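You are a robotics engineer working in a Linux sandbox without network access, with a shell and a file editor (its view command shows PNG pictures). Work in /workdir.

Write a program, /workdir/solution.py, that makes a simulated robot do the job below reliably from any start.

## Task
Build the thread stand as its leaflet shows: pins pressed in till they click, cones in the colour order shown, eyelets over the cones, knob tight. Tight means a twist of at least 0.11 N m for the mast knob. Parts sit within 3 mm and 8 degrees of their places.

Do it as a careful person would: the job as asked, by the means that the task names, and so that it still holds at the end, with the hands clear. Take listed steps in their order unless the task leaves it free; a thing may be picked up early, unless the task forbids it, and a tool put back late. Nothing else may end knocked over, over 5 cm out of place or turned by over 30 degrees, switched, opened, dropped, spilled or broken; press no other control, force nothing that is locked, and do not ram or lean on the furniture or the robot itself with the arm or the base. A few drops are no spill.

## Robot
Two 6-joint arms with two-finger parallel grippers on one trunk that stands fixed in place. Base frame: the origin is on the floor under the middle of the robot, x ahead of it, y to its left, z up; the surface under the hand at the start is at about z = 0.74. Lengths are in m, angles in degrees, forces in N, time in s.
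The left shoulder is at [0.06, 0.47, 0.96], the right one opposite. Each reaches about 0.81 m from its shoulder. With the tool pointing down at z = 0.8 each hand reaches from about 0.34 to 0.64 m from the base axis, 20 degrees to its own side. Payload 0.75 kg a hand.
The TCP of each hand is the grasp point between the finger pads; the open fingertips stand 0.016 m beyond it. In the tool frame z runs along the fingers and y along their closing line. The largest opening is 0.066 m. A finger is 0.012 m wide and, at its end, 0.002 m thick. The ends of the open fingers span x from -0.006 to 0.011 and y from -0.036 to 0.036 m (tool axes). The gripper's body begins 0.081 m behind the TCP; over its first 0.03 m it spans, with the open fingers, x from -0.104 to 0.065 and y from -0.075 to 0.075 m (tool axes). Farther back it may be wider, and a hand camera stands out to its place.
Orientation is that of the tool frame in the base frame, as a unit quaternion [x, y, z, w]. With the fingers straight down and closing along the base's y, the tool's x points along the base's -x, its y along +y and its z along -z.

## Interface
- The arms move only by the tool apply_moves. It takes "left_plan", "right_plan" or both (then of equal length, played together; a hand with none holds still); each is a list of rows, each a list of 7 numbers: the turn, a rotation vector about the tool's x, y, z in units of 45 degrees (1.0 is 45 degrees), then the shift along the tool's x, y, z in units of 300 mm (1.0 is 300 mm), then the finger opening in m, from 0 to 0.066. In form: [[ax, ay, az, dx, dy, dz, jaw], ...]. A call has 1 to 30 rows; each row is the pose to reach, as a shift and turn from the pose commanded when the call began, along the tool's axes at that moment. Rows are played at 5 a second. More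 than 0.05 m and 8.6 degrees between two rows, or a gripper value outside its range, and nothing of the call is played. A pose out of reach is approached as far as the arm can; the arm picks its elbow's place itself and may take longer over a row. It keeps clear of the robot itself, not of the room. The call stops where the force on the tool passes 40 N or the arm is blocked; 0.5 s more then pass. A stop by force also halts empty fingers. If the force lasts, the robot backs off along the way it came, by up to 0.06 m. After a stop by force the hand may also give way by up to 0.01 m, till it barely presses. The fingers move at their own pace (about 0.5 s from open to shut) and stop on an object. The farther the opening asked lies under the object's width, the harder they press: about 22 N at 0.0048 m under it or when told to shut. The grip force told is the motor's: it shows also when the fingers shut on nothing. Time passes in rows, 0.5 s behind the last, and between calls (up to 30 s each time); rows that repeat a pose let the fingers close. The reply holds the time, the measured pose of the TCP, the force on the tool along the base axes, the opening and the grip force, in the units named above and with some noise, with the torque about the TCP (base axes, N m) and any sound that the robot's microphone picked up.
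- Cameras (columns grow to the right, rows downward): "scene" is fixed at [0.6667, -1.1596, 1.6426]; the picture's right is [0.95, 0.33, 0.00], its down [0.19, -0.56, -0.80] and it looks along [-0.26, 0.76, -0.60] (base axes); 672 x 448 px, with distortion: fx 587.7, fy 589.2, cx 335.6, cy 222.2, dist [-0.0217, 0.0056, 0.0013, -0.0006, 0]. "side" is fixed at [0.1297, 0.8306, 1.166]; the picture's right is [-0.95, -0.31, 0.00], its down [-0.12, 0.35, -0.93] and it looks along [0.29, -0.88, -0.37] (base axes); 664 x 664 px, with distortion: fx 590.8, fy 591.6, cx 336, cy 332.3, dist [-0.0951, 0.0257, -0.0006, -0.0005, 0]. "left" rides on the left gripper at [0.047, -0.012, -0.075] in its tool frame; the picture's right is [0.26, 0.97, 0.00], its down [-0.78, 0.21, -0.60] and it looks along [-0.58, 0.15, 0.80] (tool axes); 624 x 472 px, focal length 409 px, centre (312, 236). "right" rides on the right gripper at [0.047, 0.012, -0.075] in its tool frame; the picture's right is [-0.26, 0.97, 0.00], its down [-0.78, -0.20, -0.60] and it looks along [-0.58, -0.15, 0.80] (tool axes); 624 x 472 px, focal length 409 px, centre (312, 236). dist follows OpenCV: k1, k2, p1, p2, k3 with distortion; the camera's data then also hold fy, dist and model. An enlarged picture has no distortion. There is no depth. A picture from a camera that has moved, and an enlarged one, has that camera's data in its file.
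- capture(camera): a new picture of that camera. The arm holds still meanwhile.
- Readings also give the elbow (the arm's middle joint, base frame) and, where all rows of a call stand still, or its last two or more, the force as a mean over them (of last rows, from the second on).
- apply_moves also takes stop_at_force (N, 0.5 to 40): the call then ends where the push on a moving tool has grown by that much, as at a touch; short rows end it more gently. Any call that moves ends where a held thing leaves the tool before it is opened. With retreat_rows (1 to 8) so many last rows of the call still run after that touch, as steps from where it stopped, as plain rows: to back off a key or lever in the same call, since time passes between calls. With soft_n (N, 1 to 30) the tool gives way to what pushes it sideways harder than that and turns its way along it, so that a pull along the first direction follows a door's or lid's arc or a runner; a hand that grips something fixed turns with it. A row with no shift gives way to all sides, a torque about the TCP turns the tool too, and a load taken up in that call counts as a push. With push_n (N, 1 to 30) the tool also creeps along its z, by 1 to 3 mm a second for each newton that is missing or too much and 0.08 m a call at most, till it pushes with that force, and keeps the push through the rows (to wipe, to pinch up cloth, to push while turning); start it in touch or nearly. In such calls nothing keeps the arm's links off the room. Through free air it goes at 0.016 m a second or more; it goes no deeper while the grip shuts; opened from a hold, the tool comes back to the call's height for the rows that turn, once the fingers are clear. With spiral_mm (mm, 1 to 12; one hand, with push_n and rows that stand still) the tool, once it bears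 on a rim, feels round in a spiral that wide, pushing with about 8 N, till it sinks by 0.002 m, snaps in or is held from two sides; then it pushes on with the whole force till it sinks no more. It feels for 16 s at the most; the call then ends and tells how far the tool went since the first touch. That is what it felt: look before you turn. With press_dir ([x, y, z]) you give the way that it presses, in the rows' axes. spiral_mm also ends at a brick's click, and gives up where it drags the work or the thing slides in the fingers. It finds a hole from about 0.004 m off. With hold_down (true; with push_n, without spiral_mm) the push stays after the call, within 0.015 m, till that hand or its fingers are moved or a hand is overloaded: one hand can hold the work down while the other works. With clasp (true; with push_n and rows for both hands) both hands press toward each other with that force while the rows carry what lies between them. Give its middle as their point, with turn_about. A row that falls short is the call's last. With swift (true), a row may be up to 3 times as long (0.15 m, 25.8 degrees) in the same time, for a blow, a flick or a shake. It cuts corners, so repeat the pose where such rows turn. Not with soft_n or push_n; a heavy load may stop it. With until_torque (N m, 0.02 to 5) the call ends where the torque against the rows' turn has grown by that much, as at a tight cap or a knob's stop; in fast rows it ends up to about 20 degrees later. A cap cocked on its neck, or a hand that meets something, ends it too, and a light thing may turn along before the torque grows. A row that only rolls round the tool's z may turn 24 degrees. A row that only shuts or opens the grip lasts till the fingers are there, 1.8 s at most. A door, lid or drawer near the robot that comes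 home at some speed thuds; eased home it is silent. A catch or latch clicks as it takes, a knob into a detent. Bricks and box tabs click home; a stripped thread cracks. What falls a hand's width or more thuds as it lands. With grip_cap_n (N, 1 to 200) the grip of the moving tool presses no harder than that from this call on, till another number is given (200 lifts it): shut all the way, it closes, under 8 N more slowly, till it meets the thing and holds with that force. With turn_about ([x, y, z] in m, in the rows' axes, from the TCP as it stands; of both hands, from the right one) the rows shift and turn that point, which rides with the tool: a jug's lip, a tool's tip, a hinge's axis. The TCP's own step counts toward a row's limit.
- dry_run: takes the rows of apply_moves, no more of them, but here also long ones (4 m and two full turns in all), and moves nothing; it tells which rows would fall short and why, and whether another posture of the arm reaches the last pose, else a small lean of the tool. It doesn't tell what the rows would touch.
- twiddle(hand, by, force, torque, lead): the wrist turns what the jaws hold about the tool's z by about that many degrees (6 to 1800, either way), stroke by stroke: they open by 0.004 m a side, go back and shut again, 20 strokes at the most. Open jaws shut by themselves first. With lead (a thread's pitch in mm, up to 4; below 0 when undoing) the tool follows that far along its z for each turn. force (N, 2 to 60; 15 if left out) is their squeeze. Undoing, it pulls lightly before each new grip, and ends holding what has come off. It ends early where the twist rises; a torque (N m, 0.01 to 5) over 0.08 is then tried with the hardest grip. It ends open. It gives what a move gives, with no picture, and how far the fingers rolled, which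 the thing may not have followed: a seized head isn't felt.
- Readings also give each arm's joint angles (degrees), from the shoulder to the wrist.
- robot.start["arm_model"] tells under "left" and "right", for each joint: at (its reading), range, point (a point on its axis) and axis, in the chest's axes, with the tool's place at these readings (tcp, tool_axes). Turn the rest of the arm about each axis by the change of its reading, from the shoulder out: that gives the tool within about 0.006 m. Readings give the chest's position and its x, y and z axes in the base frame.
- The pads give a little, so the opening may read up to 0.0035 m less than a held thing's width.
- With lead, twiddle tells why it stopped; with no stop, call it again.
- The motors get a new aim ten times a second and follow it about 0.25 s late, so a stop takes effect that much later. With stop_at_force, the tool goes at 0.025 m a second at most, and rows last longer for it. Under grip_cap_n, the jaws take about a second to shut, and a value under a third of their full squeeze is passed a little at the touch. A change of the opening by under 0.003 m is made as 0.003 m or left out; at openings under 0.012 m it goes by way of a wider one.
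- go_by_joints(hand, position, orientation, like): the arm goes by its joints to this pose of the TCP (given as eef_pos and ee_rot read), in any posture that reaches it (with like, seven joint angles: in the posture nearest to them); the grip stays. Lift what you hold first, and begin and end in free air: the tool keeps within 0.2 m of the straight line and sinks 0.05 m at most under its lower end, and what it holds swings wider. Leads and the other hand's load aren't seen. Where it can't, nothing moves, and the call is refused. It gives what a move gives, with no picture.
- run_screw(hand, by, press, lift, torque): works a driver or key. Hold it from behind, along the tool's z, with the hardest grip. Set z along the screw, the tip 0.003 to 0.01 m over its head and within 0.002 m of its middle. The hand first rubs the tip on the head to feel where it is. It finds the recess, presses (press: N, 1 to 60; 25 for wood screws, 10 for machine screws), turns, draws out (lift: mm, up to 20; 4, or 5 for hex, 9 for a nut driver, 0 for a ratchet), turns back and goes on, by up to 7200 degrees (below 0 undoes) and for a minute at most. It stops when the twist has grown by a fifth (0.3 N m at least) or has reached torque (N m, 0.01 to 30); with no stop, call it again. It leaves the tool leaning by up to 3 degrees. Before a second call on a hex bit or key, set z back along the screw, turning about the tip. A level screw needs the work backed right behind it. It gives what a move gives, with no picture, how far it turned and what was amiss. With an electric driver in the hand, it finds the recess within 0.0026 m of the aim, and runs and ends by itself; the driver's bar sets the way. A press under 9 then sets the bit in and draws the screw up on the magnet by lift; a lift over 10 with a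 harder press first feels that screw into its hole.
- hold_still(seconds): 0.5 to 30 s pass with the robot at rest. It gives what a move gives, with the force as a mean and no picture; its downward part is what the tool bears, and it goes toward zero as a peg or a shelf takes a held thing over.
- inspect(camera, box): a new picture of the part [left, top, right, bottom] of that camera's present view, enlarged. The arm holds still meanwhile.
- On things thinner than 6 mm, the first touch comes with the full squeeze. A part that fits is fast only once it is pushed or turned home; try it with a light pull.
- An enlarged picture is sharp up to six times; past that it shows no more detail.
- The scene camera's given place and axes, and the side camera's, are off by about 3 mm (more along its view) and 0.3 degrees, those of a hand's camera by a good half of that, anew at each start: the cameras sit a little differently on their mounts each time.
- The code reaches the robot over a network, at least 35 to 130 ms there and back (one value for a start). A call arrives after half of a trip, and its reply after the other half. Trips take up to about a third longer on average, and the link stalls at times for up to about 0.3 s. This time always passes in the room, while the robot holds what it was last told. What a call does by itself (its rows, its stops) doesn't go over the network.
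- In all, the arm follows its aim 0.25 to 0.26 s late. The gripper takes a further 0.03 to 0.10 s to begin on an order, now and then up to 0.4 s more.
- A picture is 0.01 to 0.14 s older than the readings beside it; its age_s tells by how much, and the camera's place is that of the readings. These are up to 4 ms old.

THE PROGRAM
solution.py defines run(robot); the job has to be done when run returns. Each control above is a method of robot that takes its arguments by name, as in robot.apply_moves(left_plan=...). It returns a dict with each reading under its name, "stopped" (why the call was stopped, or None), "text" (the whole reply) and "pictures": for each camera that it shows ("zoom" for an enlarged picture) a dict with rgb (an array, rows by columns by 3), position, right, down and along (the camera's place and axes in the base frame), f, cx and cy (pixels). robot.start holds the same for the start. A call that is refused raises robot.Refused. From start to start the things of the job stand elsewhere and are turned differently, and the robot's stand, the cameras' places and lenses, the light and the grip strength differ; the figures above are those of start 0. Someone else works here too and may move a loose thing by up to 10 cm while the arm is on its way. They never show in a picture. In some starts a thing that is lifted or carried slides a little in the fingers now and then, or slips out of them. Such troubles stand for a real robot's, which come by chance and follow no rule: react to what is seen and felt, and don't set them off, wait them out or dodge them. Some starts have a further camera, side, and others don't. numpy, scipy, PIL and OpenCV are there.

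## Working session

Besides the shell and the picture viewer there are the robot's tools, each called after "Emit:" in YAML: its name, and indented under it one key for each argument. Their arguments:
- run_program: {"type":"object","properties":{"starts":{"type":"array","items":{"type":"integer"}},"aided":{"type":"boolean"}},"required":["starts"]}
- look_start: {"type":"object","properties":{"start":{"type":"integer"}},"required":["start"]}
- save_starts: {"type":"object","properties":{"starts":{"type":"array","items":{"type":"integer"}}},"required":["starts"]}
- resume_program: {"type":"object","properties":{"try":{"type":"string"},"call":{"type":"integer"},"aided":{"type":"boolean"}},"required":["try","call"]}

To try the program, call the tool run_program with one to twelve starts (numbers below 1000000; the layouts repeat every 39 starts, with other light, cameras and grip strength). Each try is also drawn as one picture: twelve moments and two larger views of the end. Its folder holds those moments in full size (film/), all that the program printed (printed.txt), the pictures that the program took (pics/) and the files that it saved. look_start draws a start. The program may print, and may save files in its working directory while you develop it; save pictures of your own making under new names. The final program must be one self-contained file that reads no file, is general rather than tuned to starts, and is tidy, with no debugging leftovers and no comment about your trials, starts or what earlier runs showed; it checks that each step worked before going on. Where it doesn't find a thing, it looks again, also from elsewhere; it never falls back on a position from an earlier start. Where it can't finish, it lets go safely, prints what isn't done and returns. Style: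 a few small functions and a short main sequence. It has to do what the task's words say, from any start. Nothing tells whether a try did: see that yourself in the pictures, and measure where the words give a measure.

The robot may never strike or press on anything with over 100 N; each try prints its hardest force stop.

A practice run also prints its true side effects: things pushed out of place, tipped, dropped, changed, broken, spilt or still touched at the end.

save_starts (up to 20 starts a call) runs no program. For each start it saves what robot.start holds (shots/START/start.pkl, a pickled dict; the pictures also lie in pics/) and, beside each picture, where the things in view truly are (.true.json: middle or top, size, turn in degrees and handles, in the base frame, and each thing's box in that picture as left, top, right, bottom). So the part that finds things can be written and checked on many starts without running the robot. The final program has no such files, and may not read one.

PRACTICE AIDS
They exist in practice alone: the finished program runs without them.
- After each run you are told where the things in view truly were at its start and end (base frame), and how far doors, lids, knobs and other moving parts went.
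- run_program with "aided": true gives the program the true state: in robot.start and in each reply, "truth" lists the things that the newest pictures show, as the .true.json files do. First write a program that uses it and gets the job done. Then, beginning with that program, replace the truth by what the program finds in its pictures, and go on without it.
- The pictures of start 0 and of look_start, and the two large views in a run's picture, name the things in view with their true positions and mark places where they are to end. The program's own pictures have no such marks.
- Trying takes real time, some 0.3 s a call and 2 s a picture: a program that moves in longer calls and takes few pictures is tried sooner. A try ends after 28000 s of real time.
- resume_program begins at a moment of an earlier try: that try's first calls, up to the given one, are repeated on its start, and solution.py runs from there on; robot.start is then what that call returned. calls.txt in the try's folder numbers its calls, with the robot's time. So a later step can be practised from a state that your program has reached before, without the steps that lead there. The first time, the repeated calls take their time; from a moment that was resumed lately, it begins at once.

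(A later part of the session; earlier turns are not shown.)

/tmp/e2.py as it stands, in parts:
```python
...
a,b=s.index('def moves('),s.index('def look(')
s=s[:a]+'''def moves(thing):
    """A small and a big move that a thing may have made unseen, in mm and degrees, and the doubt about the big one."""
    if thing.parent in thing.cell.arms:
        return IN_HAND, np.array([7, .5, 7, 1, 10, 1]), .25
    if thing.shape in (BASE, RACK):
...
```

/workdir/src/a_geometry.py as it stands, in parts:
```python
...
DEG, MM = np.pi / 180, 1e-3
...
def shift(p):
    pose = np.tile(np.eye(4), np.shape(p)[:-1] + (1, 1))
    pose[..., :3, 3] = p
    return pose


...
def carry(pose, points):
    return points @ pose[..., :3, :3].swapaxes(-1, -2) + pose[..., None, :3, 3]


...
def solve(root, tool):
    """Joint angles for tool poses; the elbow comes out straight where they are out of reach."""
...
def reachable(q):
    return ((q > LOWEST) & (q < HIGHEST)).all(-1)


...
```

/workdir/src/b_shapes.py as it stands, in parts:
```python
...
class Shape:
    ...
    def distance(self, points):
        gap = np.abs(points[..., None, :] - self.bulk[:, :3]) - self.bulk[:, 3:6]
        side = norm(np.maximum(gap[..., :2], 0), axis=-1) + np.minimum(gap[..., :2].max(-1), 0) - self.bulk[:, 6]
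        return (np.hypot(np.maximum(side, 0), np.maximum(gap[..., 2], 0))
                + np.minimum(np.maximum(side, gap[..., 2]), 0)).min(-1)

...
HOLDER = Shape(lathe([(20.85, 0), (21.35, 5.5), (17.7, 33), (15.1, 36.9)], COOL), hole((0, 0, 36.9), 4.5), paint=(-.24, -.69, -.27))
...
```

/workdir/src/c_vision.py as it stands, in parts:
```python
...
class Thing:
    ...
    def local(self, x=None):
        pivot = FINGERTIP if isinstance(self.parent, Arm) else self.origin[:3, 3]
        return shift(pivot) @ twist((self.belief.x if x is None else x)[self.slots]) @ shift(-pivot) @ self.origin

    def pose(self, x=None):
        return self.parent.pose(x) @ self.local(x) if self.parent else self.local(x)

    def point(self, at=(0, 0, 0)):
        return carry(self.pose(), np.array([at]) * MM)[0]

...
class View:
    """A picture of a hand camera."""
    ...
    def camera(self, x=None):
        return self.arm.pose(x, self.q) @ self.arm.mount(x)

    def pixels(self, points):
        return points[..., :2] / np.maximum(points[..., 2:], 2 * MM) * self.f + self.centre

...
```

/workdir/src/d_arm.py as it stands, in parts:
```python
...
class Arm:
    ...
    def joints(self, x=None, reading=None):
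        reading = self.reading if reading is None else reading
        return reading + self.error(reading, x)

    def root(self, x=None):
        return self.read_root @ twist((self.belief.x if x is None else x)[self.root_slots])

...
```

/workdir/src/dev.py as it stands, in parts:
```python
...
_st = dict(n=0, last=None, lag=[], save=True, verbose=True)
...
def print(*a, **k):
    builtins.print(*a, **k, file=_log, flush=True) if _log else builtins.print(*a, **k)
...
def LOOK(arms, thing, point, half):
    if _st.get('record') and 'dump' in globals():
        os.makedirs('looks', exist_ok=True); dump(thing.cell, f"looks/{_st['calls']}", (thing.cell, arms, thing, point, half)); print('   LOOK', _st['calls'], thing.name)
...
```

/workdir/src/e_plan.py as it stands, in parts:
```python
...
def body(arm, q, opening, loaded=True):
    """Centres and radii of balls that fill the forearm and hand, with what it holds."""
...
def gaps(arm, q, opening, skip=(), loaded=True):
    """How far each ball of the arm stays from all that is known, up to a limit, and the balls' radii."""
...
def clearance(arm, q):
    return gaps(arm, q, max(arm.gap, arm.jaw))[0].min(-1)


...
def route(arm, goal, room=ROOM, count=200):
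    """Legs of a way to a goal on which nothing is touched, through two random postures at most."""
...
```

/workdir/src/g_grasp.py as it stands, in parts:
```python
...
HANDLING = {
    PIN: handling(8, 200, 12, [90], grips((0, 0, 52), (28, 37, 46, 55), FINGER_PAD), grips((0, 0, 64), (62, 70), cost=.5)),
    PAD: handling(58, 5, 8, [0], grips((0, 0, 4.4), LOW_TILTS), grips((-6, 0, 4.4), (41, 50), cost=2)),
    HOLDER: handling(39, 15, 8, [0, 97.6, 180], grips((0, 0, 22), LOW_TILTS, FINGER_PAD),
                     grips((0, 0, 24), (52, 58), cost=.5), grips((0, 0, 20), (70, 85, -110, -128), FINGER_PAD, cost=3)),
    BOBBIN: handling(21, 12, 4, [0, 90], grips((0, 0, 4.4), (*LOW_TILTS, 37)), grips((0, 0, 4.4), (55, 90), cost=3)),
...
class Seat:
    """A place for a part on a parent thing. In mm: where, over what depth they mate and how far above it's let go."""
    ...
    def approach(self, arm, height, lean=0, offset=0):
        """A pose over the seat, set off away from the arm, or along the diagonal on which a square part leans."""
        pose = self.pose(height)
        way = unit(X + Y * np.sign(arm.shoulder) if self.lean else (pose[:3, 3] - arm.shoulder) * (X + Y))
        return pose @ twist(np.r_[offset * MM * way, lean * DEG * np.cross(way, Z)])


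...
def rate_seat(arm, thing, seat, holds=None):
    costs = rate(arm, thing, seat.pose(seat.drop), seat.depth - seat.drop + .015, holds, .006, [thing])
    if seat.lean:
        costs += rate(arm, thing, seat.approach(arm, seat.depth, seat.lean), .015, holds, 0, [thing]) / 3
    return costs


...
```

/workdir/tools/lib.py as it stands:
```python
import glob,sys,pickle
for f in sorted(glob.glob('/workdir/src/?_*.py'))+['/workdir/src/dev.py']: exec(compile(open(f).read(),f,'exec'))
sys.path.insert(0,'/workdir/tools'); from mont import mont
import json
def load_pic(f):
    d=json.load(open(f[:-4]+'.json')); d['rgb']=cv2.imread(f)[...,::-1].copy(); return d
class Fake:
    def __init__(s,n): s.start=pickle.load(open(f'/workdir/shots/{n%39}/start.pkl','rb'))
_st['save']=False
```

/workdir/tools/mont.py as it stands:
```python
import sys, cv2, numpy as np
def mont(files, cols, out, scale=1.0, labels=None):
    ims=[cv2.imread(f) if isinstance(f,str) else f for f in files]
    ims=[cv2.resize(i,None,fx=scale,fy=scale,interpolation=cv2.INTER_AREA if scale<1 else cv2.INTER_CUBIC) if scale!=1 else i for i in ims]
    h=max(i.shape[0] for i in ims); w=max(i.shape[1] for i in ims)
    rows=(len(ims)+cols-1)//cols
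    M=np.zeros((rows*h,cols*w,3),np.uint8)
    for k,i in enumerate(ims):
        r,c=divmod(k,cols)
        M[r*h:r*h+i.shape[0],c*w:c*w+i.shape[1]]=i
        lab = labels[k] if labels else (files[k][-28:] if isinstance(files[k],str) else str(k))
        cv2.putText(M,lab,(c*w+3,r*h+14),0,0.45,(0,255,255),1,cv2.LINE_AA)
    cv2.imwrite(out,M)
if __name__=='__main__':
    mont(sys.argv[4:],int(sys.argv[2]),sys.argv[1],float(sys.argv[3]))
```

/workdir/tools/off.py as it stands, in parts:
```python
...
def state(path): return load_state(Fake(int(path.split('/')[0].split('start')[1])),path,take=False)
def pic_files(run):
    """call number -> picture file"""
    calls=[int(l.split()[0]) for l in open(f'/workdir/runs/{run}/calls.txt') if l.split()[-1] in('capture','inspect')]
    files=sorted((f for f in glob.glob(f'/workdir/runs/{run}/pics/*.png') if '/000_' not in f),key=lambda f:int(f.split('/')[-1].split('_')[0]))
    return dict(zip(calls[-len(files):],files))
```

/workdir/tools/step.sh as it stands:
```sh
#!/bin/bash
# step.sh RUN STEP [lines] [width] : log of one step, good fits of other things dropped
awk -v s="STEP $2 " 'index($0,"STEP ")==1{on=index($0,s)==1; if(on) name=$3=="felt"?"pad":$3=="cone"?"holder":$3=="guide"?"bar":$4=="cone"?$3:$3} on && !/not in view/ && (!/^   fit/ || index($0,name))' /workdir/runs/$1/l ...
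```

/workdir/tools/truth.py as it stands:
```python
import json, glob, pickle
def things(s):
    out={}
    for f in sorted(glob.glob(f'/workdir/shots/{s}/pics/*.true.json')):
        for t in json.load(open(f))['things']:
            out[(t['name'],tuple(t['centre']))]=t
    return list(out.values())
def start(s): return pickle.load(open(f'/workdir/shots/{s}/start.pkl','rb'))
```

```bash
cd /workdir; for s in 1 2 3 4 5; do tools/step.sh 046_start23 $s 600 200 | grep -E "STEP|PLAN|press|where" | cut -c1-190; done | head -60
```

```text
STEP 1 bobbin cpu 49 wall 291
PLAN bobbin at [628. 37. 740.] left cost 1.8 tilt 41 off 0 goal [-180. 40. 0.]
 where bobbin [-1.8 1.7 12.7] lean [0.7 -0.3] yaw -143.9 own [1.4 -1. -0.3 0.1 -0.2 -0.1]
 where bobbin [-0.8 -0.8 0.1] lean [0.1 0.1] yaw -0.2 own [-0.8 -0.8 0.1 -0.1 0.1 -0.2]
STEP 2 pin cpu 53 wall 347
PLAN pin at [546. -181. 744.] right cost 4.1 tilt 37 off 0 relay [0. -43. 9.]
 where pin [1.5 1.6 26.6] lean [0.1 0.3] yaw 60.2 own [-1.5 -0.5 2. -0.2 0.2 -0.1]
 where pin [0.1 0.2 7.6] lean [0. 0.2] yaw 60.0 own [-1.4 -0.9 0.7 -0.2 0.5 -0.3]
 where pin [0.1 0.1 1.1] lean [-0.3 1.1] yaw 0.2 own [0.1 0.1 1.1 -1.1 -0.3 0.2]
PLAN pin at [492. 39. 749.] left cost 0.5 tilt 28 off 0 goal [0. 129. 4.]
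 where pin [-3.3 2. 33.4] lean [0.6 0.7] yaw -107.8 own [0.8 -0.9 -0.6 0.1 -1.3 -0.2]
 where pin [-0.1 -0.3 15.3] lean [-0.3 0.5] yaw -107.8 own [-1. -0.2 -2.9 0. -1.6 0.1]
 where pin [-0.3 0.4 28.5] lean [-0.2 0.] yaw -107.8 own [-0.2 0.3 -1.5 -0.3 -1.7 0.5]
 where pin [-0. -0.3 12.9] lean [0.2 -0.4] yaw -108.0 own [-1. -0.2 -2.3 0.2 -1.3 0.5]
209.0 l press 8 p [493.3 211.2 800.5] err [0.2 0.1 2.6] [-0.1 0.2 0.] F [-0.7 1.2 11.1] gap 0.0067 26.1 {'heard': 'snap'}
 where pin [-0.1 -0. 0.] lean [0.4 0.5] yaw -0.2 own [-0.1 -0. 0. -0.5 0.4 -0.2]
STEP 3 pin cpu 69 wall 480
PLAN pin at [546. -231. 744.] right cost 2.1 tilt 55 off 0 goal [0. 43. 4.]
 where pin [-2.6 -0.6 32.] lean [0.9 0.7] yaw 72.4 own [-0.3 -0.5 -0. -0.6 0.7 0.4]
 where pin [0.4 -0.3 10.7] lean [-0.8 -1.2] yaw 71.9 own [1.1 -0.5 -0.9 -0.2 -0.8 -0.2]
268.1 r press 8 p [492.2 125.6 803.2] err [0.3 -0.3 2.9] [0.2 0.2 -0.2] F [-4.4 -4.2 11.] gap 0.0067 25.7 
268.9 r press 12 p [492.3 126.1 801.8] err [0.5 0.2 1.5] [0.1 -0.1 0.] F [-3.8 -4.4 12.1] gap 0.0067 25.9 
269.6 r press 16 p [491.5 125.8 798.7] err [-0.3 -0. -1.5] [0.1 0.2 0.1] F [4.2 3.1 11.5] gap 0.0067 26.2 {'heard': 'snap'}
 where pin [0.3 -0.2 -0.1] lean [-0.7 -0.5] yaw 0.1 own [0.3 -0.2 -0.1 0.5 -0.7 0.1]
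STEP 4 pin cpu 75 wall 561
PLAN pin at [544. -280. 744.] right cost 0.8 tilt 37 off 0 goal [0. -43. 4.]
 where pin [-0.4 2.5 34.9] lean [0.2 0.5] yaw 60.5 own [-1.5 -0.6 0. -0.1 0.6 -0.2]
 where pin [0.6 0.4 10.] lean [-2.7 -3.9] yaw 59.7 own [0.8 -0.1 -1. 0.5 -4. -0.2]
329.9 r press 8 p [493.2 41.3 804.6] err [0.4 0.2 4.5] [0.2 0. 0.4] F [-5.9 -6.9 10.] gap 0.0067 26.1 
330.9 r press 12 p [493.4 41.8 804.1] err [0.6 0.7 4.] [0.3 -0.1 0.1] F [-0.4 -1.6 12.8] gap 0.0067 26.0 
332.0 r press 16 p [492.2 40.2 799.5] err [-0.7 -0.9 -0.6] [-0.2 0.2 -0.1] F [-0.9 -1.9 13.4] gap 0.0067 25.6 {'heard': 'snap'}
 where pin [-0. -0. 0.6] lean [-0.3 -0.9] yaw -0.0 own [-0. -0. 0.6 0.9 -0.3 -0.]
STEP 5 pin cpu 84 wall 650
PLAN pin at [544. -331. 744.] right cost 0.6 tilt 28 off 0 goal [0. -129. 4.]
 where pin [-0.1 0.4 32.3] lean [-0.1 0.] yaw 48.8 own [-1.2 -0.9 0.2 0. -0.1 -0.3]
 where pin [-0. 0.1 12.1] lean [-0.5 -0.] yaw 48.0 own [0.4 -0.7 -0.8 0.2 -0.1 -0.4]
387.4 r press 8 p [492.6 -44. 804.2] err [1.1 1.6 4.4] [0.3 -0.2 -0.2] F [0.5 0.1 11.6] gap 0.0067 25.9 
388.4 r press 12 p [492.7 -43.8 803.9] err [1.3 1.8 4.1] [0.5 -0.3 -0.2] F [-0.7 -0.3 15.2] gap 0.0067 25.8 
389.4 r press 16 p [491.7 -45. 799.1] err [0.2 0.5 -0.7] [0.1 0.1 -0.2] F [0.5 1.4 13.] gap 0.0067 25.5 {'heard': 'snap'}
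 where pin [-0.1 -0.1 -0.3] lean [0.1 0.1] yaw 0.1 own [-0.1 -0.1 -0.3 -0.1 0.1 0.1]
```

```bash
cd /workdir; tools/step.sh 046_start5 14 900 200 | grep -v "fit " | grep -v "locate rack" | grep -v LOOK | head -70 | cut -c1-150
```

```text
STEP 14 mast cpu 171 wall 1355
PLAN mast at [584. -442. 744.] right cost 1.5 tilt 46 off 0 goal [60. 0. 4.]
 locate mast [0.8 0.73] own [-0.6 0.4 0. 0.2 0.2 -1.6]
837.6 r settle p [585.3 -445.3 900.2] err [0.8 -2. -1.2] [0.1 -0.3 -0.3] F [0.8 -0.5 2.3] gap 0.0274 0.0 
839.4 r settle p [584.2 -443.2 901.8] err [-0.2 0. 0.4] [-0.1 0.2 -0.2] F [0.9 -1. 2.7] gap 0.0274 0.0 
840.8 r lower 1.9 p [584.4 -443.3 890.9] err [-0. -0. 1.9] [-0.1 0.1 0.] F [1.2 -0.8 1.4] gap 0.0274 0.1 
841.6 r lower -0.8 p [584.6 -443.2 888.1] err [0.2 0.1 -0.8] [-0.1 0.2 0.1] F [-0.2 0.6 2.2] gap 0.0274 0.1 
842.6 r gripped p [584.6 -443.2 888.] F [0.77 -0.22 2.29] gap 0.0115 21.5 
 watch left merit 1.27 az 88 el 30 dist 0.29
 locate base [0.64 0. 0.68 0.] own [9.7 28.1 -0.1 0.1 -0. 2.7]
 locate base [0.62 0. 0.69 0.] own [9.8 28.6 -0.1 0.1 -0. 2.7]
 locate base [0.63 0. 0.71 0.] own [9.8 28.6 -0.1 0.1 -0. 2.7]
 locate mast [0.69 0.66 0.47 0.96] own [2.7 -0.4 3.6 1.8 -0.5 2.2]
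 locate mast [0.66 0.5 0. 0.96] own [8.7 -0.3 9.1 1.8 -0.7 2.2]
 locate mast [0. 0.57 0. 0.81] own [8.3 1.1 0.7 2.3 -15.3 -1.3]
 watch left merit 0.57 az 137 el 32 dist 0.35
 where mast [-1.9 3.6 27.3] lean [-8.7 7.9] yaw -1.7 own [2.7 -0.4 3.6 1.8 -0.5 2.2]
 where mast [-1.9 4.3 27.7] lean [-8.7 7.9] yaw -1.6 own [2.5 -0.4 3.6 1.8 -0.4 2.2]
893.0 r settle p [532.6 2.1 909.1] err [-0. 0.3 -2.3] [0.2 0.2 -0.3] F [-2.7 -3.2 0.9] gap 0.0112 21.3 
902.8 r lower 2.1 p [549.1 -11.7 906.1] err [-1.9 5. 2.1] [0.1 -0.5 0.9] F [4. 7. 4.6] gap 0.0115 20.7 
903.8 r lower 2.1 p [548.9 -13. 906.1] err [-2.2 3.8 2.1] [0.2 -0.1 0.5] F [0.2 0.5 3.7] gap 0.0112 21.1 
904.8 r lower 2.1 p [549.2 -13. 906.1] err [-1.9 3.7 2.1] [0.1 -0.3 0.6] F [3.7 7.6 7.2] gap 0.0112 20.7 
 locate base [0.74 0. 0.57 0.] own [9.1 27. -0.1 0.1 -0. 2.6]
 locate base [0.73 0. 0.57 0.] own [9.1 27. -0.1 0.1 -0. 2.6]
 locate base [0.74 0. 0.57 0.] own [9.1 27. -0.1 0.1 -0. 2.6]
 locate mast [0.86 0.58 0.96 0.97] own [5. -0.6 3.4 1.8 -0. 2.3]
 watch left merit 1.19 az -164 el 12 dist 0.27
 where mast [-3.3 3.7 10.7] lean [0.1 -0.1] yaw 0.5 own [5. -0.6 3.4 1.8 -0. 2.3]
 where mast [-3.3 3.5 10.5] lean [0.4 -0.3] yaw 0.3 own [5.3 -0.6 4.1 1.8 0.4 2.4]
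 locate base [0.82 0. 0.71 0.] own [9.3 27.9 -0.1 0.1 -0. 2.6]
 locate mast [0.84 0.62 0.46 0.65] own [6. -0.2 2.8 1. -1.2 3.3]
 locate mast [0.88 0.59 0. 0.76] own [5.9 -0.2 2.3 1. -0.8 3.3]
 locate mast [0.83 0.52 0.43 0.94] own [5.5 -0.3 2.5 1.6 0.7 2.8]
 watch left merit 1.68 az 110 el 28 dist 0.32
 where mast [3.6 3.6 34.7] lean [-10.3 7.] yaw 0.6 own [6. -0.2 2.8 1. -1.2 3.3]
 where mast [1. 3. 35.] lean [-9.7 7.1] yaw 0.7 own [5.7 -0.2 1.5 1. -0.7 3.2]
939.7 r settle p [537. 4.3 915.4] err [0.7 1. 2.8] [0.3 -0.1 -0.1] F [-0.5 0.6 1.] gap 0.0112 20.4 
941.5 r settle p [535.4 2.4 909.] err [-0.9 -0.9 -3.7] [-0.5 0.2 0.] F [-3.7 -6.1 0.7] gap 0.0112 21.2 
943.3 r settle p [535.4 3.3 911.6] err [-0.9 -0. -1.1] [-0.1 -0.1 0.1] F [-2.8 -3.8 0.9] gap 0.0112 20.9 
 locate base [0.71 0. 0.57 0.] own [9.3 28.1 -0.1 0.1 -0. 2.7]
 locate base [0.71 0. 0.56 0.] own [9.3 28.1 -0.1 0.1 -0. 2.7]
 locate base [0.67 0. 0.53 0.] own [9.3 30.1 -0.1 0.1 -0. 2.7]
 locate mast [0.75 0.68 0.84 0.87] own [3.7 -0.7 3.8 1.3 0.7 2.8]
 watch left merit 1.63 az 179 el 14 dist 0.29
 where mast [-3.7 0.9 11.8] lean [1.2 1.2] yaw 0.8 own [3.7 -0.7 3.8 1.3 0.7 2.8]
 where mast [-3.5 0.3 11.6] lean [1.2 1.3] yaw 0.7 own [3.7 -0.7 3.8 1.4 0.7 2.8]
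 locate base [0.9 0. 0.75 0.] own [9.5 28.2 -0.1 0.1 -0. 2.7]
 locate mast [0.88 0.57 0.67 0.85] own [-0.5 -0.7 -1. 1.7 2.2 2.5]
 watch left merit 1.66 az 93 el 26 dist 0.33
 where mast [-5.4 3.6 39.1] lean [-7.1 8.4] yaw 0.7 own [-0.5 -0.7 -1. 1.7 2.2 2.5]
 where mast [-1. 3.5 38.4] lean [-9.1 8.4] yaw 1.0 own [0.5 -0.7 -0.3 1.8 0.2 2.4]
1012.3 r settle p [534.5 0. 903.6] err [-0.5 -2. -3.7] [-0.6 0.4 -0.2] F [-5. -8.9 -0.2] gap 0.0112 21.1 
1014.1 r settle p [536.2 3.1 911.3] err [1.2 1. 4.] [0.4 -0.3 0.1] F [1.2 1.3 0.1] gap 0.0112 21.1 
1015.9 r settle p [535.5 1.7 909.3] err [0.5 -0.4 2.] [0.3 -0.4 -0.2] F [0. 0.4 0.7] gap 0.0112 20.8 
1025.8 r lower 5.0 p [552.1 -11.5 904.8] err [-0.7 4.3 5.] [0. -0.8 0.9] F [1.1 3.4 5.8] gap 0.0115 20.9 
1026.8 r lower 5.1 p [552.3 -12.1 904.9] err [-0.5 3.7 5.1] [-0. -0.8 0.8] F [3.8 4.8 7.3] gap 0.0115 21.4 
1027.8 r lower 5.0 p [552.4 -13.2 904.8] err [-0.5 2.6 5.] [-0.1 -0.8 0.4] F [-2.6 -0.5 7.4] gap 0.0115 21.0 
 locate base [0.77 0. 0.54 0.] own [9.7 28.4 -0.1 0.1 -0. 2.7]
 locate base [0.78 0. 0.55 0.] own [9.7 28.6 -0.1 0.1 -0. 2.7]
 locate base [0.76 0. 0.57 0.] own [9.7 28.6 -0.1 0.1 -0. 2.7]
 locate mast [0.85 0.7 0.84 0.96] own [-1.9 -0.7 -1. 2. 1.7 1.3]
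 watch left merit 1.84 az 176 el 11 dist 0.32
 where mast [-0.2 -0.2 17.8] lean [0.7 1.1] yaw 1.1 own [-1.9 -0.7 -1. 2. 1.7 1.3]
 where mast [-0.1 -0.9 17.5] lean [0.7 1.1] yaw 0.9 own [-1.6 -0.7 -1. 2. 1.7 1.4]
 locate base [0.55 0. 0. 0.] own [9.3 28.1 -0.1 0.1 -0. 2.7]
 locate base [0.58 0. 0. 0.] own [9.3 27.7 -0.1 0.1 -0. 2.7]
 locate base [0.58 0. 0. 0.] own [9.3 27.7 -0.1 0.1 -0. 2.7]
 locate mast [0. 0. 0. 0.] own [-1.5 -0.7 -1.1 2. 1.7 1.4]
 locate mast [0.88 0.73 0.84 0.92] own [-2.3 -0.4 -4.8 -0.9 4.7 6.6]
 watch left merit 1.41 az 98 el 40 dist 0.32
```

```bash
cd /workdir; awk '/^STEP 14/{on=1} on&&/^904.8/{p=1} p{print; n++} n>62{exit}' runs/046_start5/log.txt | grep -E "base|mast" | sed -E 's/ +/ /g' | cut -c1-150
```

```text
 LOOK 545 mast
 fit 1817 l base share 0.74 n 111 w 0.9 d [-0.2 -0.1 -0.2] [ 0. -0. -0.] sd [0.19 0.18 0.18 0.03 0.03 0.06] 
 fit base not in view
 fit 1818 l base share 0.57 n 29 w 0.4 d [-0. -0. -0.1] [ 0. 0. -0.] sd [0.26 0.32 0.22 0.03 0.04 0.06] 
 fit base not in view
 fit 1819 l base share 0.74 n 112 w 0.4 d [ 0.1 -0.1 -0.1] [ 0. -0. 0.] sd [0.17 0.17 0.17 0.03 0.03 0.05] 
 fit base not in view
 fit 1820 l base share 0.57 n 29 w 0.2 d [ 0. -0. -0.] [ 0. 0. -0.] sd [0.25 0.29 0.21 0.03 0.03 0.05] 
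 fit base not in view
 locate base [0.74 0. 0.57 0. ] own [ 9.1 27. -0.1 0.1 -0. 2.6]
 fit 1821 l base share 0.74 n 111 w 0.6 d [-0.3 -0.1 -0.1] [ 0. -0. -0.] sd [0.19 0.19 0.18 0.03 0.04 0.07] 
 fit base not in view
 fit 1822 l base share 0.57 n 29 w 0.3 d [-0. -0. -0.] [ 0. 0. -0.] sd [0.27 0.33 0.22 0.03 0.04 0.06] 
 fit base not in view
 fit 1823 l base share 0.73 n 112 w 0.4 d [ 0.1 -0.1 -0.1] [ 0. -0. 0.] sd [0.17 0.17 0.17 0.03 0.03 0.05] 
 fit base not in view
 fit 1824 l base share 0.57 n 29 w 0.2 d [ 0. -0. -0.] [ 0. 0. -0.] sd [0.25 0.29 0.21 0.03 0.03 0.05] 
 fit base not in view
 locate base [0.73 0. 0.57 0. ] own [ 9.1 27. -0.1 0.1 -0. 2.6]
 fit base not in view
 fit 1825 l base share 0.57 n 29 w 0.1 d [-0.4 0. -0. ] [-0. -0. -0.1] sd [0.37 8.01 0.29 0.03 0.04 0.09] 
 fit base not in view
 fit 1826 l base share 0.73 n 119 w 0.5 d [ 0.2 -0. -0.1] [ 0. -0. 0.] sd [0.18 0.2 0.18 0.03 0.03 0.06] 
 fit base not in view
 fit 1827 l base share 0.57 n 29 w 0.2 d [-0. -0. -0.] [ 0. 0. -0.] sd [0.29 0.37 0.23 0.03 0.04 0.06] 
 fit base not in view
 fit 1828 l base share 0.74 n 113 w 0.4 d [ 0.1 -0.1 -0.1] [ 0. -0. 0.] sd [0.17 0.17 0.17 0.03 0.03 0.05] 
 locate base [0.74 0. 0.57 0. ] own [ 9.1 27. -0.1 0.1 -0. 2.6]
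 fit 1836 l mast share 0.87 n 110 w 1.8 d [ 2.6 -5.1 -4.5] [-0.1 0.2 0.5] sd [2.19 2.02 2.66 0.65 0.7 0.58] 
 fit 1837 r mast share 0.65 n 171 w 1.3 d [-2.4 0.5 2.9] [0.2 0.2 0. ] sd [0.7 0.15 2.1 0.05 0.2 0.29] 
 fit 1838 l mast share 0.93 n 37 w 2.1 d [ 6.9 -6.6 -6.2] [-0. -0. -0.2] sd [1.63 1.51 2.44 0.09 0.16 0.28] 
 fit 1839 r mast share 0.90 n 58 w 2.3 d [ 0.5 -0.1 -1. ] [ 0.1 0. -0.4] sd [0.39 0.1 2.03 0.05 0.17 0.13] 
 fit 1840 l mast share 0.86 n 109 w 1.4 d [ 5. -4.7 -4.4] [-0. -0. 0.1] sd [1.86 1.7 2.6 0.22 0.27 0.25] 
 fit 1841 r mast share 0.58 n 112 w 1.3 d [-1. -0.3 1.3] [-0.2 -0.1 -0. ] sd [0.62 0.13 0.19 0.05 0.2 0.23] 
 fit 1842 l mast share 0.96 n 36 w 1.5 d [ 5. -4.8 -4.6] [-0. -0. -0.1] sd [1.51 1.38 1.72 0.09 0.15 0.23] 
 fit 1843 r mast share 0.97 n 58 w 1.8 d [ 0.3 0.1 -1.1] [ 0.1 0.1 -0. ] sd [0.38 0.09 0.88 0.05 0.17 0.12] 
 locate mast [0.86 0.58 0.96 0.97] own [ 5. -0.6 3.4 1.8 -0. 2.3]
```

```bash
cd /workdir/runs/046_start5; python ../../tools/mont.py /workdir/view/a.png 3 .85 fits/1828.jpg fits/1827.jpg fits/1840.jpg fits/1841.jpg fits/1842.jpg fits/1843.jpg
```

```text
(no output)
```

View /workdir/view/a.png

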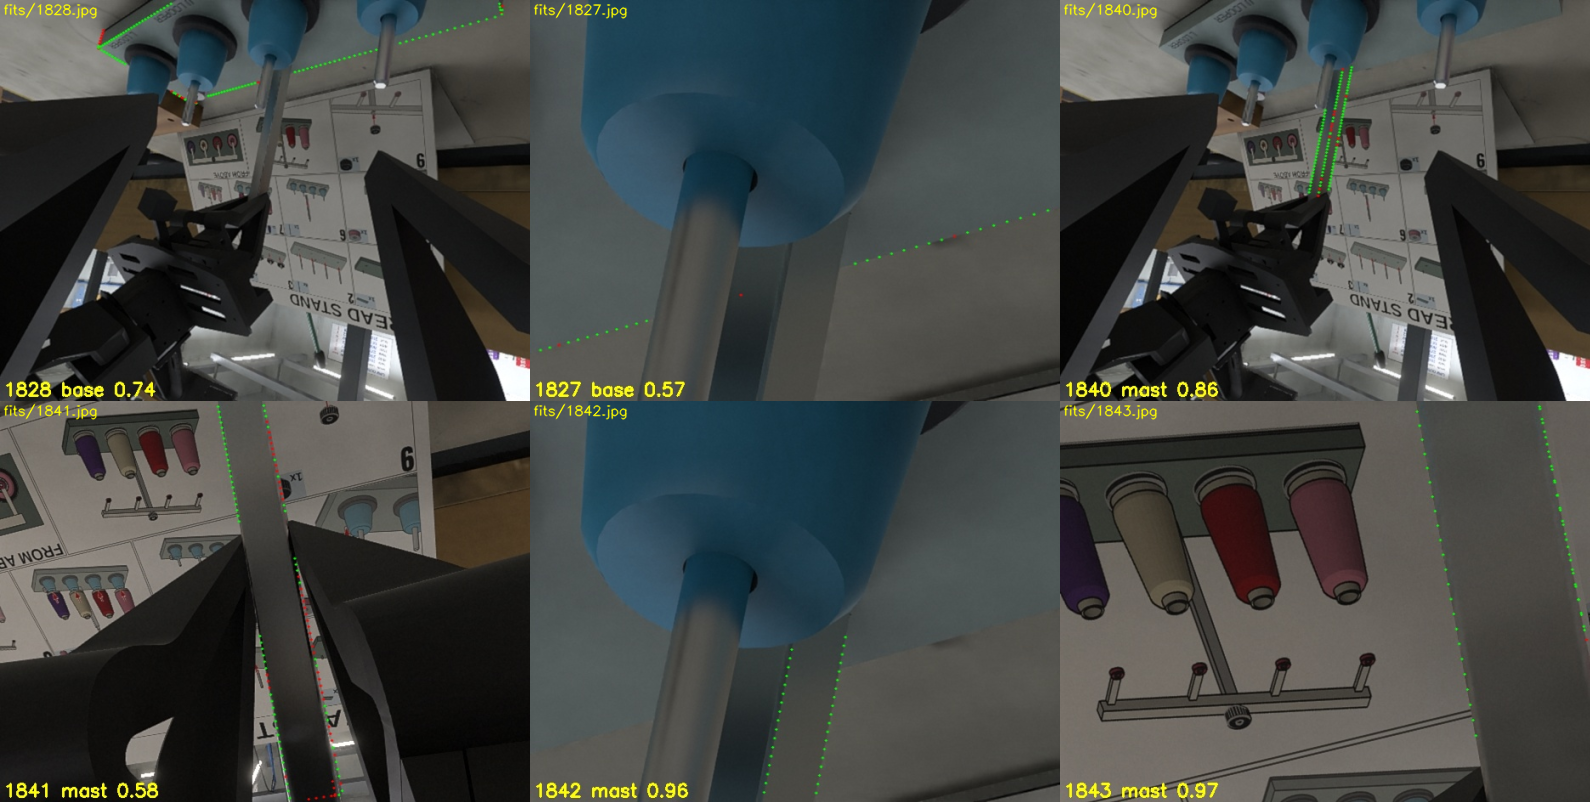

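```bash
cd /workdir; for a in "16 20" "23 17" "36 18" "8 11" "11 19"; do set -- $a; tools/step.sh 046_start$1 $2 900 170 | grep -E "STEP|PLAN|watch|where|Trying|MISHAP|STATE" | head -14 | cut -c1-130; done
```

```text
STEP 20 purple cone cpu 349 wall 2403
PLAN purple cone at [686. 216. 740.] left cost 4.0 tilt 33 off 0 relay [-140. -40. 0.]
Trying again: no free way for the left arm.
1359.1 l MISHAP purple cone p [683.3 217.8 872.9] F [3. -0.8 -4.3] gap 0.0468 12.9 
STATE mishap2205 call 727
PLAN purple cone at [683. 220. 878.] left cost 3.2 relay [-140. -40. 0.]
 where purple cone [3.4 -1.7 18.9] lean [0.1 0.5] yaw -59.6 own [-1.7 0.5 -0.8 -0.1 -0.7 0.]
 where purple cone [2.3 0.7 0.1] lean [0. -0.1] yaw -1.2 own [2.3 0.7 0.1 0.1 0. -1.2]
PLAN purple cone at [313. -103. 740.] right cost 0.5 tilt 12 off 0 goal [0. 0. 26.]
 watch left merit 2.30 az 158 el -3 dist 0.22
 where purple cone [-1.6 0.9 90.1] lean [0.7 0.1] yaw 36.0 own [0.5 -0.4 0.5 -0.2 0.5 0.1]
 where purple cone [0.8 -2.2 68.6] lean [-0.9 0.4] yaw 36.6 own [0.8 -0.8 0.8 0.4 0. -0.8]
 where purple cone [1. -1.5 -2.4] lean [0.2 0.] yaw 1.4 own [1. -1.5 -2.4 -0. 0.2 1.4]
STATE s20 call 791
STEP 17 cream cone cpu 252 wall 1991
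PLAN cream cone at [757. 343. 740.] left cost 1.5 tilt 41 off 0 goal [0. 0. 26.]
Trying again: no free way for the left arm.
1206.0 l MISHAP cream cone p [756.9 343.7 873.8] F [0.6 0.8 -3.9] gap 0.0452 15.7 
STATE mishap2254 call 714
PLAN cream cone at [757. 344. 828.] left cost 0.3 goal [0. 0. 26.]
 watch right merit 2.26 az -93 el 5 dist 0.24
 where cream cone [3.7 -1.1 90.] lean [0. 0.2] yaw -11.8 own [4.4 0.9 4.5 0.1 0.4 0.2]
 where cream cone [0.9 -2.4 71.] lean [-0.1 0.3] yaw -10.6 own [3.5 0.7 3.6 -0.8 0.4 -1.2]
 where cream cone [-0.4 0.4 -2.5] lean [0.1 -0.1] yaw 0.2 own [-0.4 0.4 -2.5 0.1 0.1 0.2]
STATE s17 call 760
STEP 18 purple cone cpu 244 wall 1977
PLAN purple cone at [688. 346. 740.] left cost 1.1 tilt 41 off 0 goal [0. 0. 26.]
Trying again: no free way for the left arm.
1187.9 l MISHAP purple cone p [684. 348.4 872.1] F [0.1 0. -4.9] gap 0.0466 16.0 
STATE mishap2183 call 707
PLAN purple cone at [683. 346. 877.] left cost 0.3 goal [0. 0. 26.]
 watch right merit 2.65 az -107 el 4 dist 0.15
 where purple cone [-3.2 -0.4 86.6] lean [-0.4 -0.8] yaw -60.7 own [1.8 0.5 2.8 -0.3 0.3 0.6]
 where purple cone [-1.3 -0.7 71.2] lean [0.1 0.1] yaw -59.8 own [0.6 0.2 1.3 -0.2 0.2 0.5]
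 where purple cone [1. -0.6 -1.7] lean [-0.3 -0.2] yaw -0.2 own [1. -0.6 -1.7 0.2 -0.3 -0.2]
STATE s18 call 754
STEP 11 cone holder cpu 130 wall 1086
PLAN cone holder at [555. -502. 740.] right cost 1.4 tilt 48 off 0 goal [0. 0. 26.]
Trying again: no free way for the right arm.
646.5 r MISHAP cone holder p [552.6 -502.4 809.] F [6.3 -1.4 -4.] gap 0.0384 11.9 
STATE mishap1313 call 407
PLAN cone holder at [553. -500. 881.] right cost 0.9 goal [0. 0. 26.]
 watch left merit 2.29 az 158 el 5 dist 0.20
 where cone holder [-1.9 4.2 94.4] lean [-0.2 -0.4] yaw 64.5 own [0.5 -0.6 -0.6 -0.3 -0. 0.2]
 where cone holder [-0.5 0.5 71.] lean [-0.1 0.5] yaw 64.0 own [-0.4 -0.1 -0.7 0.2 0. 0.4]
 where cone holder [0. 0.1 0.2] lean [0.2 -0.] yaw 0.5 own [0. 0.1 0.2 0. 0.2 0.5]
STATE s11 call 451
STEP 19 purple cone cpu 297 wall 1988
PLAN purple cone at [471. 284. 739.] left cost 1.6 tilt 48 off 0 goal [0. 0. 26.]
Trying again: no free way for the left arm.
1330.3 l MISHAP purple cone p [472.9 287.4 873.1] F [-0.5 0. -5.] gap 0.0472 12.8 
STATE mishap2336 call 820
PLAN purple cone at [472. 285. 881.] left cost 0.8 goal [0. 0. 26.]
 watch right merit 2.65 az -133 el 1 dist 0.17
 where purple cone [4.2 -1.8 90.6] lean [0.2 -0.6] yaw -59.4 own [0.5 -0.3 1.5 -0.3 0.6 -0.1]
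 where purple cone [1.5 0.5 69.6] lean [-0.1 0.] yaw -59.4 own [-1. -0.2 0.9 -0.4 0.4 -0.2]
 where purple cone [1.5 0.8 0.3] lean [-0.3 -0.1] yaw -0.2 own [1.5 0.8 0.3 0.1 -0.3 -0.2]
STATE s19 call 866
```

```bash
cd /workdir; cat > /tmp/t12.py <<'EOF'
exec(open('/workdir/tools/off.py').read())
import time
_st.update(verbose=False,locate=False,adopt=False,plans=False)
for p in ['046_start16/mishap2205','046_start23/mishap2254','046_start36/mishap2183','046_start8/mishap1313','046_start11/mishap2336']:
    c=state(p); arm=next(a for a in c.arms if a.held); t=arm.held; q=arm.joints()
    g,r=gaps(arm,q,arm.gap); k=g.argmin(); cen=body(arm,q,arm.gap)[0][k]
    print(p,'start gap',(g.min()/MM).round(1),'ball',k,len(g),(cen/MM).round(),min(((o.distance(cen)[0],o.name) for o in c.things if o is not t)),'q',(q/DEG).round())
    for dz in (.01,.03,.06,.1,.15): 
        qq=solve(arm.root(),shift(dz*Z)@arm.pose()); print('   up',dz,(clearance(arm,qq)/MM).round(1),reachable(qq),end='')
    print(); print('   other',(arm.other.pose()[:3,3]/MM).round())
EOF
python /tmp/t12.py 2>&1 | cut -c1-250
```

```text
046_start16/mishap2205 start gap 28.6 ball 170 250 [689. 199. 811.] (np.float64(0.0426396348504198), 'leaflet') q [-21.  51.  50.  -4.  46.   7.]
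   up 0.01 28.7 True   up 0.03 28.7 True   up 0.06 28.8 True   up 0.1 31.2 True   up 0.15 43.8 False
   other [ 278. -467. 1072.]
046_start23/mishap2254 start gap 20.1 ball 54 250 [736. 311. 903.] (np.float64(0.030942783230152645), 'leaflet') q [-9. 56. 43. -7. 40. 10.]
   up 0.01 22.3 True   up 0.03 25.8 True   up 0.06 29.7 True   up 0.1 29.6 False   up 0.15 34.2 False
   other [ 280. -470. 1069.]
046_start36/mishap2183 start gap 42.5 ball 170 250 [686. 328. 811.] (np.float64(0.05650896807948255), 'leaflet') q [ -4.  43.  70. -38.  38.  58.]
   up 0.01 42.5 True   up 0.03 42.5 True   up 0.06 42.5 True   up 0.1 42.6 True   up 0.15 44.6 True
   other [ 282. -469. 1067.]
046_start8/mishap1313 start gap 25.9 ball 150 194 [ 551. -482.  784.] (np.float64(0.029941978190520472), 'rack') q [ -21.   45.   82.   51.   72. -125.]
   up 0.01 30.9 True   up 0.03 40.0 True   up 0.06 40.0 True   up 0.1 40.0 True   up 0.15 40.1 True
   other [ 281.  468. 1068.]
046_start11/mishap2336 start gap 45.0 ball 123 250 [496. 289. 791.] (np.float64(0.0892943711889051), 'base') q [ -6.  36.  87. -46.  81. 125.]
   up 0.01 50.0 True   up 0.03 50.0 True   up 0.06 50.0 True   up 0.1 50.0 True   up 0.15 50.0 True
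   other [ 280. -469. 1065.]
```

```bash
cd /workdir; cat > /tmp/t13.py <<'EOF'
exec(open('/workdir/tools/off.py').read())
import time
_st.update(verbose=False,locate=False,adopt=False,plans=False)
CASES=[]
for p in ['046_start16/mishap2205','046_start23/mishap2254','046_start36/mishap2183','046_start8/mishap1313','046_start11/mishap2336']:
    c=state(p); arm=next(a for a in c.arms if a.held); t=arm.held; q=arm.joints(); pins=sorted(c.pins,key=lambda p:-p.point()[1])
    if t.shape is HOLDER: k=(1,2,0,3)[sum(h.placed for h in c.holders)]; seat=Seat(pins[k],(0,0,26.4),77,30,1)
    else: seat=Seat(pins[c.cones.index(t)],(0,0,26.4),77,3,2)
    if '16' in p[:12]: seat=Seat(c.rest,(-140,-40,0))
    turn=HANDLING[t.shape].turns[rate_seat(arm,t,seat,inv(t.local())[None]).argmin()]
    goal=solve(arm.root(),seat.approach(arm,seat.depth+.015)@turn@inv(t.local()))
    g,r=gaps(arm,goal,arm.gap); k=g.argmin(); cen=body(arm,goal,arm.gap)[0][k]
    print(p,'goal gap',(g.min()/MM).round(1),k,min(((o.distance(cen)[0].round(3),o.name) for o in c.things if o is not t)),(q/DEG).round(),(goal/DEG).round())
    ok=0; t0=time.time()
    for s in range(8):
        c.random=np.random.default_rng(s)
        try: route(arm,goal); ok+=1
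        except Trouble: pass
    print('   ok',ok,'/8',f'{(time.time()-t0)/8:.1f}s')
EOF
python /tmp/t13.py 2>&1 | cut -c1-250
```

```text
Still running in the background as job /tmp/bash_jobs.1000/ff15d633b347 (pid 12841).
```

```bash
sleep 60; cat /tmp/bash_jobs.1000/ff15d633b347/stdout; ps aux | grep t13 | head -3
```

```text
agent    12866  0.0  0.0   4320  2604 ?        S    02:48   0:00 grep t13
```

```bash
kill -- -$(cat /tmp/bash_jobs.1000/ff15d633b347/pid); cd /workdir; sed -i 's/range(8)/range(0)/' /tmp/t13.py; timeout 100 python /tmp/t13.py 2>&1 | cut -c1-250
```

```text
046_start16/mishap2205 goal gap 18.7 136 (np.float64(0.109), 'base') [-21.  51.  50.  -4.  46.   7.] [-68.  42.  73.   8.  32. -14.]
   ok 0 /8 0.0s
046_start23/mishap2254 goal gap 19.5 133 (np.float64(0.025), 'pin') [-9. 56. 43. -7. 40. 10.] [-55.  37.  64.  39.  59. -70.]
   ok 0 /8 0.0s
046_start36/mishap2183 goal gap 19.5 127 (np.float64(0.025), 'pin') [ -4.  43.  70. -38.  38.  58.] [-56.  42.  54.  -4.  42.   6.]
   ok 0 /8 0.0s
046_start8/mishap1313 goal gap 14.1 132 (np.float64(0.018), 'pin') [ -21.   45.   82.   51.   72. -125.] [ 51.  55.  45.  17.  33. -23.]
   ok 0 /8 0.0s
046_start11/mishap2336 goal gap 19.5 132 (np.float64(0.025), 'pin') [ -6.  36.  87. -46.  81. 125.] [-51.  49.  45. -11.  39.  15.]
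   ok 0 /8 0.0s
```

```bash
cd /workdir; cat > /tmp/t14.py <<'EOF'
import glob,re,numpy as np
num=lambda s:np.array([float(x) for x in s.split()])
rows=[]
for f in sorted(glob.glob('runs/046*/log.txt')):
    L=open(f).read().split('   LOOK ')
    for blk in L[1:]:
        head=blk.split('\n')[0]; name=head.split(' ',1)[1]; body=re.split(r'\n\d+\.\d [lr] |\nPLAN|\nTrying|   where',blk)[0]
        m=re.findall(r'locate '+name+r' \[([^\]]*)\] own \[([^\]]*)\]',body)
        if len(m)>1:
            S=np.array([num(a) for a,b in m]); ok=S.max(0)>0
            if not ok.any(): continue
            sh=S[:,ok].mean(1); k=1+sh[1:].argmax(); d=num(m[k][1])-num(m[0][1])
            rows.append((sh[k]-sh[0],f[9:-8],head,sh[0],d))
print(len(rows))
for g,f,h,s,d in sorted(rows,key=lambda r:-r[0]):
    if .07<g<.3 and s>.3 and (np.linalg.norm(d[:3])>4 or np.linalg.norm(d[3:5])>4): print(f'{g:.2f} {f} {h} small {s:.2f}',d.round(0))
EOF
python /tmp/t14.py
```

```text
230
0.26 start8 862 knob small 0.42 [ 0. -0.  1.  2.  6. -1.]
0.23 start23 877 knob small 0.42 [ 0.  0.  1. -0.  9. -0.]
0.22 start5 654 mast small 0.46 [ 5. -0.  4. -0. -0. -3.]
0.20 start36 822 knob small 0.51 [-1.  0. -1.  1.  8.  0.]
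0.20 start8 842 knob small 0.49 [-0.  0. -1.  2.  8. -2.]
0.19 start11 860 purple cone small 0.58 [ -1.  -2. -10.  -0.   0.   6.]
0.19 start20 67 pin small 0.59 [14. -0. 15.  0. -0. -0.]
0.14 start8 852 knob small 0.57 [ 0. -0. -1.  1.  7. -1.]
0.14 start20 203 pin small 0.38 [  4.   3. -18.   1.  13.   0.]
0.13 start23 666 mast small 0.59 [-1.  4.  1.  0.  0.  0.]
0.10 start5 915 knob small 0.54 [-1. -6.  0. -0.  0.  2.]
0.09 start5 923 knob small 0.59 [-1. -4.  0. -0. -0. -1.]
```

```bash
cd /workdir; grep -E "STATE|Trying|truth" runs/046_start20/log.txt | cut -c1-150; cat > /tmp/t15.py <<'EOF'
exec(open('/workdir/tools/off.py').read())
run='046_start20'; f=sorted(glob.glob(f'runs/{run}/mishap*.state'),key=os.path.getmtime)[-1]; c=state(f[5:-6]); call=_st['calls']; side={a.side:a for a in c.arms}; k=0
P=np.array([.473,-.062,.766])
for n,f in pic_files(run).items():
    h=f.split('_')[-1][:-4]
    if n>call and h in side and k<12:
        v=View(side[h],load_pic(f)); p=carry(inv(v.camera()),P[None]); uv=v.pixels(p)[0]
        if (uv>60).all() and (uv<v.size-60).all() and v.clear[int(uv[1]),int(uv[0])]:
            cv2.imwrite(f'/tmp/m{k:02d}.png',cv2.resize(cv2.getRectSubPix(v.rgb[...,::-1].copy(),(200,150),tuple(uv)),None,fx=2,fy=2)); k+=1; print(n,f)
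EOF
rm -f /tmp/m*.png; python /tmp/t15.py; python tools/mont.py view/a.png 4 1 /tmp/m*.png
```

```text
STATE s0 call 37
STATE s1 call 56
Trying again: the right hand does not get to its place.
   truth [('spool pin', [0.448, 0.055, 0.817], [0.008, 0.008, 0.103], -17.0)]
STATE mishap519 call 96
Trying again: the pin is not where it was thought to be.
   truth [('spool pin', [0.481, -0.143, 0.783], [0.008, 0.008, 0.103], -49.0)]
STATE mishap563 call 122
Trying again: the pin is not where it was thought to be.
   truth [('spool pin', [0.479, -0.065, 0.823], [0.008, 0.008, 0.103], -37.0)]
STATE mishap604 call 149
Trying again: the pin is not where it was thought to be.
   truth [('spool pin', [0.466, -0.154, 0.822], [0.008, 0.008, 0.103], -53.0)]
STATE mishap678 call 181
Trying again: the pin is not where it was thought to be.
   truth [('spool pin', [0.473, -0.062, 0.766], [0.008, 0.008, 0.103], -85.0)]
STATE mishap1030 call 273
Trying FAILED STEP the pin is lost
281 /workdir/runs/046_start20/pics/313_right.png
303 /workdir/runs/046_start20/pics/337_left.png
317 /workdir/runs/046_start20/pics/352_right.png
319 /workdir/runs/046_start20/pics/354_right.png
335 /workdir/runs/046_start20/pics/371_left.png
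351 /workdir/runs/046_start20/pics/388_right.png
353 /workdir/runs/046_start20/pics/390_right.png
355 /workdir/runs/046_start20/pics/392_right.png
369 /workdir/runs/046_start20/pics/407_left.png
```

View /workdir/view/a.png

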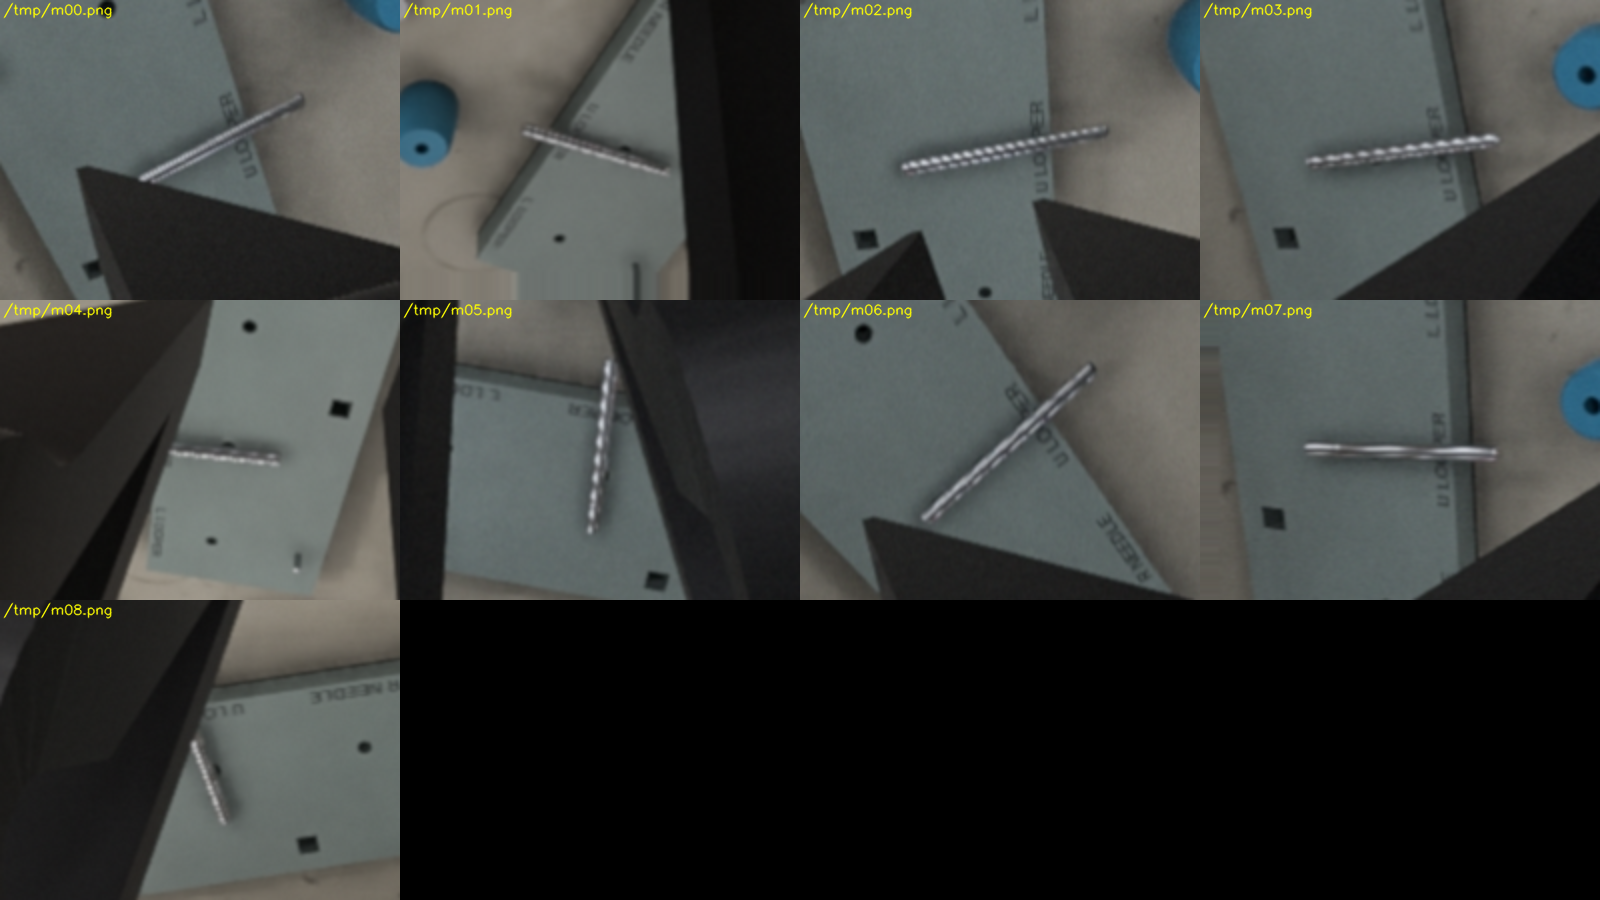

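```bash
cd /workdir; for d in runs/04[0-6]*; do awk '/^PLAN/{p=$0} /gripped/{g=$1} /STOPPED.*left the tool/{match($0,/p \[[^]]*\]/); a=substr($0,RSTART,RLENGTH); match($0,/row [0-9]+/); print FILENAME, p, "|", $1-g, a, substr($0,RSTART,RLENGTH)}' $d/log.txt 2>/dev/null; done | sed -E 's/runs.//; s/.log.txt PLAN//; s/ +/ /g; s/ (left|right) cost.*\|/ |/' | cut -c1-160
```

```text
043_start11 felt pad at [ 666. -268. 740.] | 10.3 p [322.1 26.8 896.2] row 18
043_start11 cone holder at [ 502. -188. 740.] | 1.5 p [ 502.7 -187.5 813. ] row 5
043_start20 cone holder at [ 312. -459. 740.] | 2.2 p [ 308.6 -457.2 809.9] row 5
043_start38 cone holder at [ 721. -288. 740.] | 5.4 p [ 556.1 -124.7 849.8] row 7
043_start38 cone holder at [ 728. -375. 740.] | 4.9 p [ 735. -373.7 818.3] row 1
044_start20 cone holder at [ 312. -459. 740.] | 10.7 p [486.7 114.7 890.3] row 30
046_start11 felt pad at [ 771. -335. 740.] | 49.3 p [ 758.4 -331.1 759.3] row 1
046_start11 guide bar at [375. 343. 740.] | 11.1 p [438.2 321.6 900.2] row 5
046_start28 pin at [539. 38. 752.] | 5.4 p [540.5 109.6 858.1] row 6
046_start38 knob at [368. 2. 740.] | 615.3 p [559.6 90.9 973.2] row 11
046_start38 knob at [368. 2. 740.] | 674.5 p [562.9 89.8 973.3] row 10
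```

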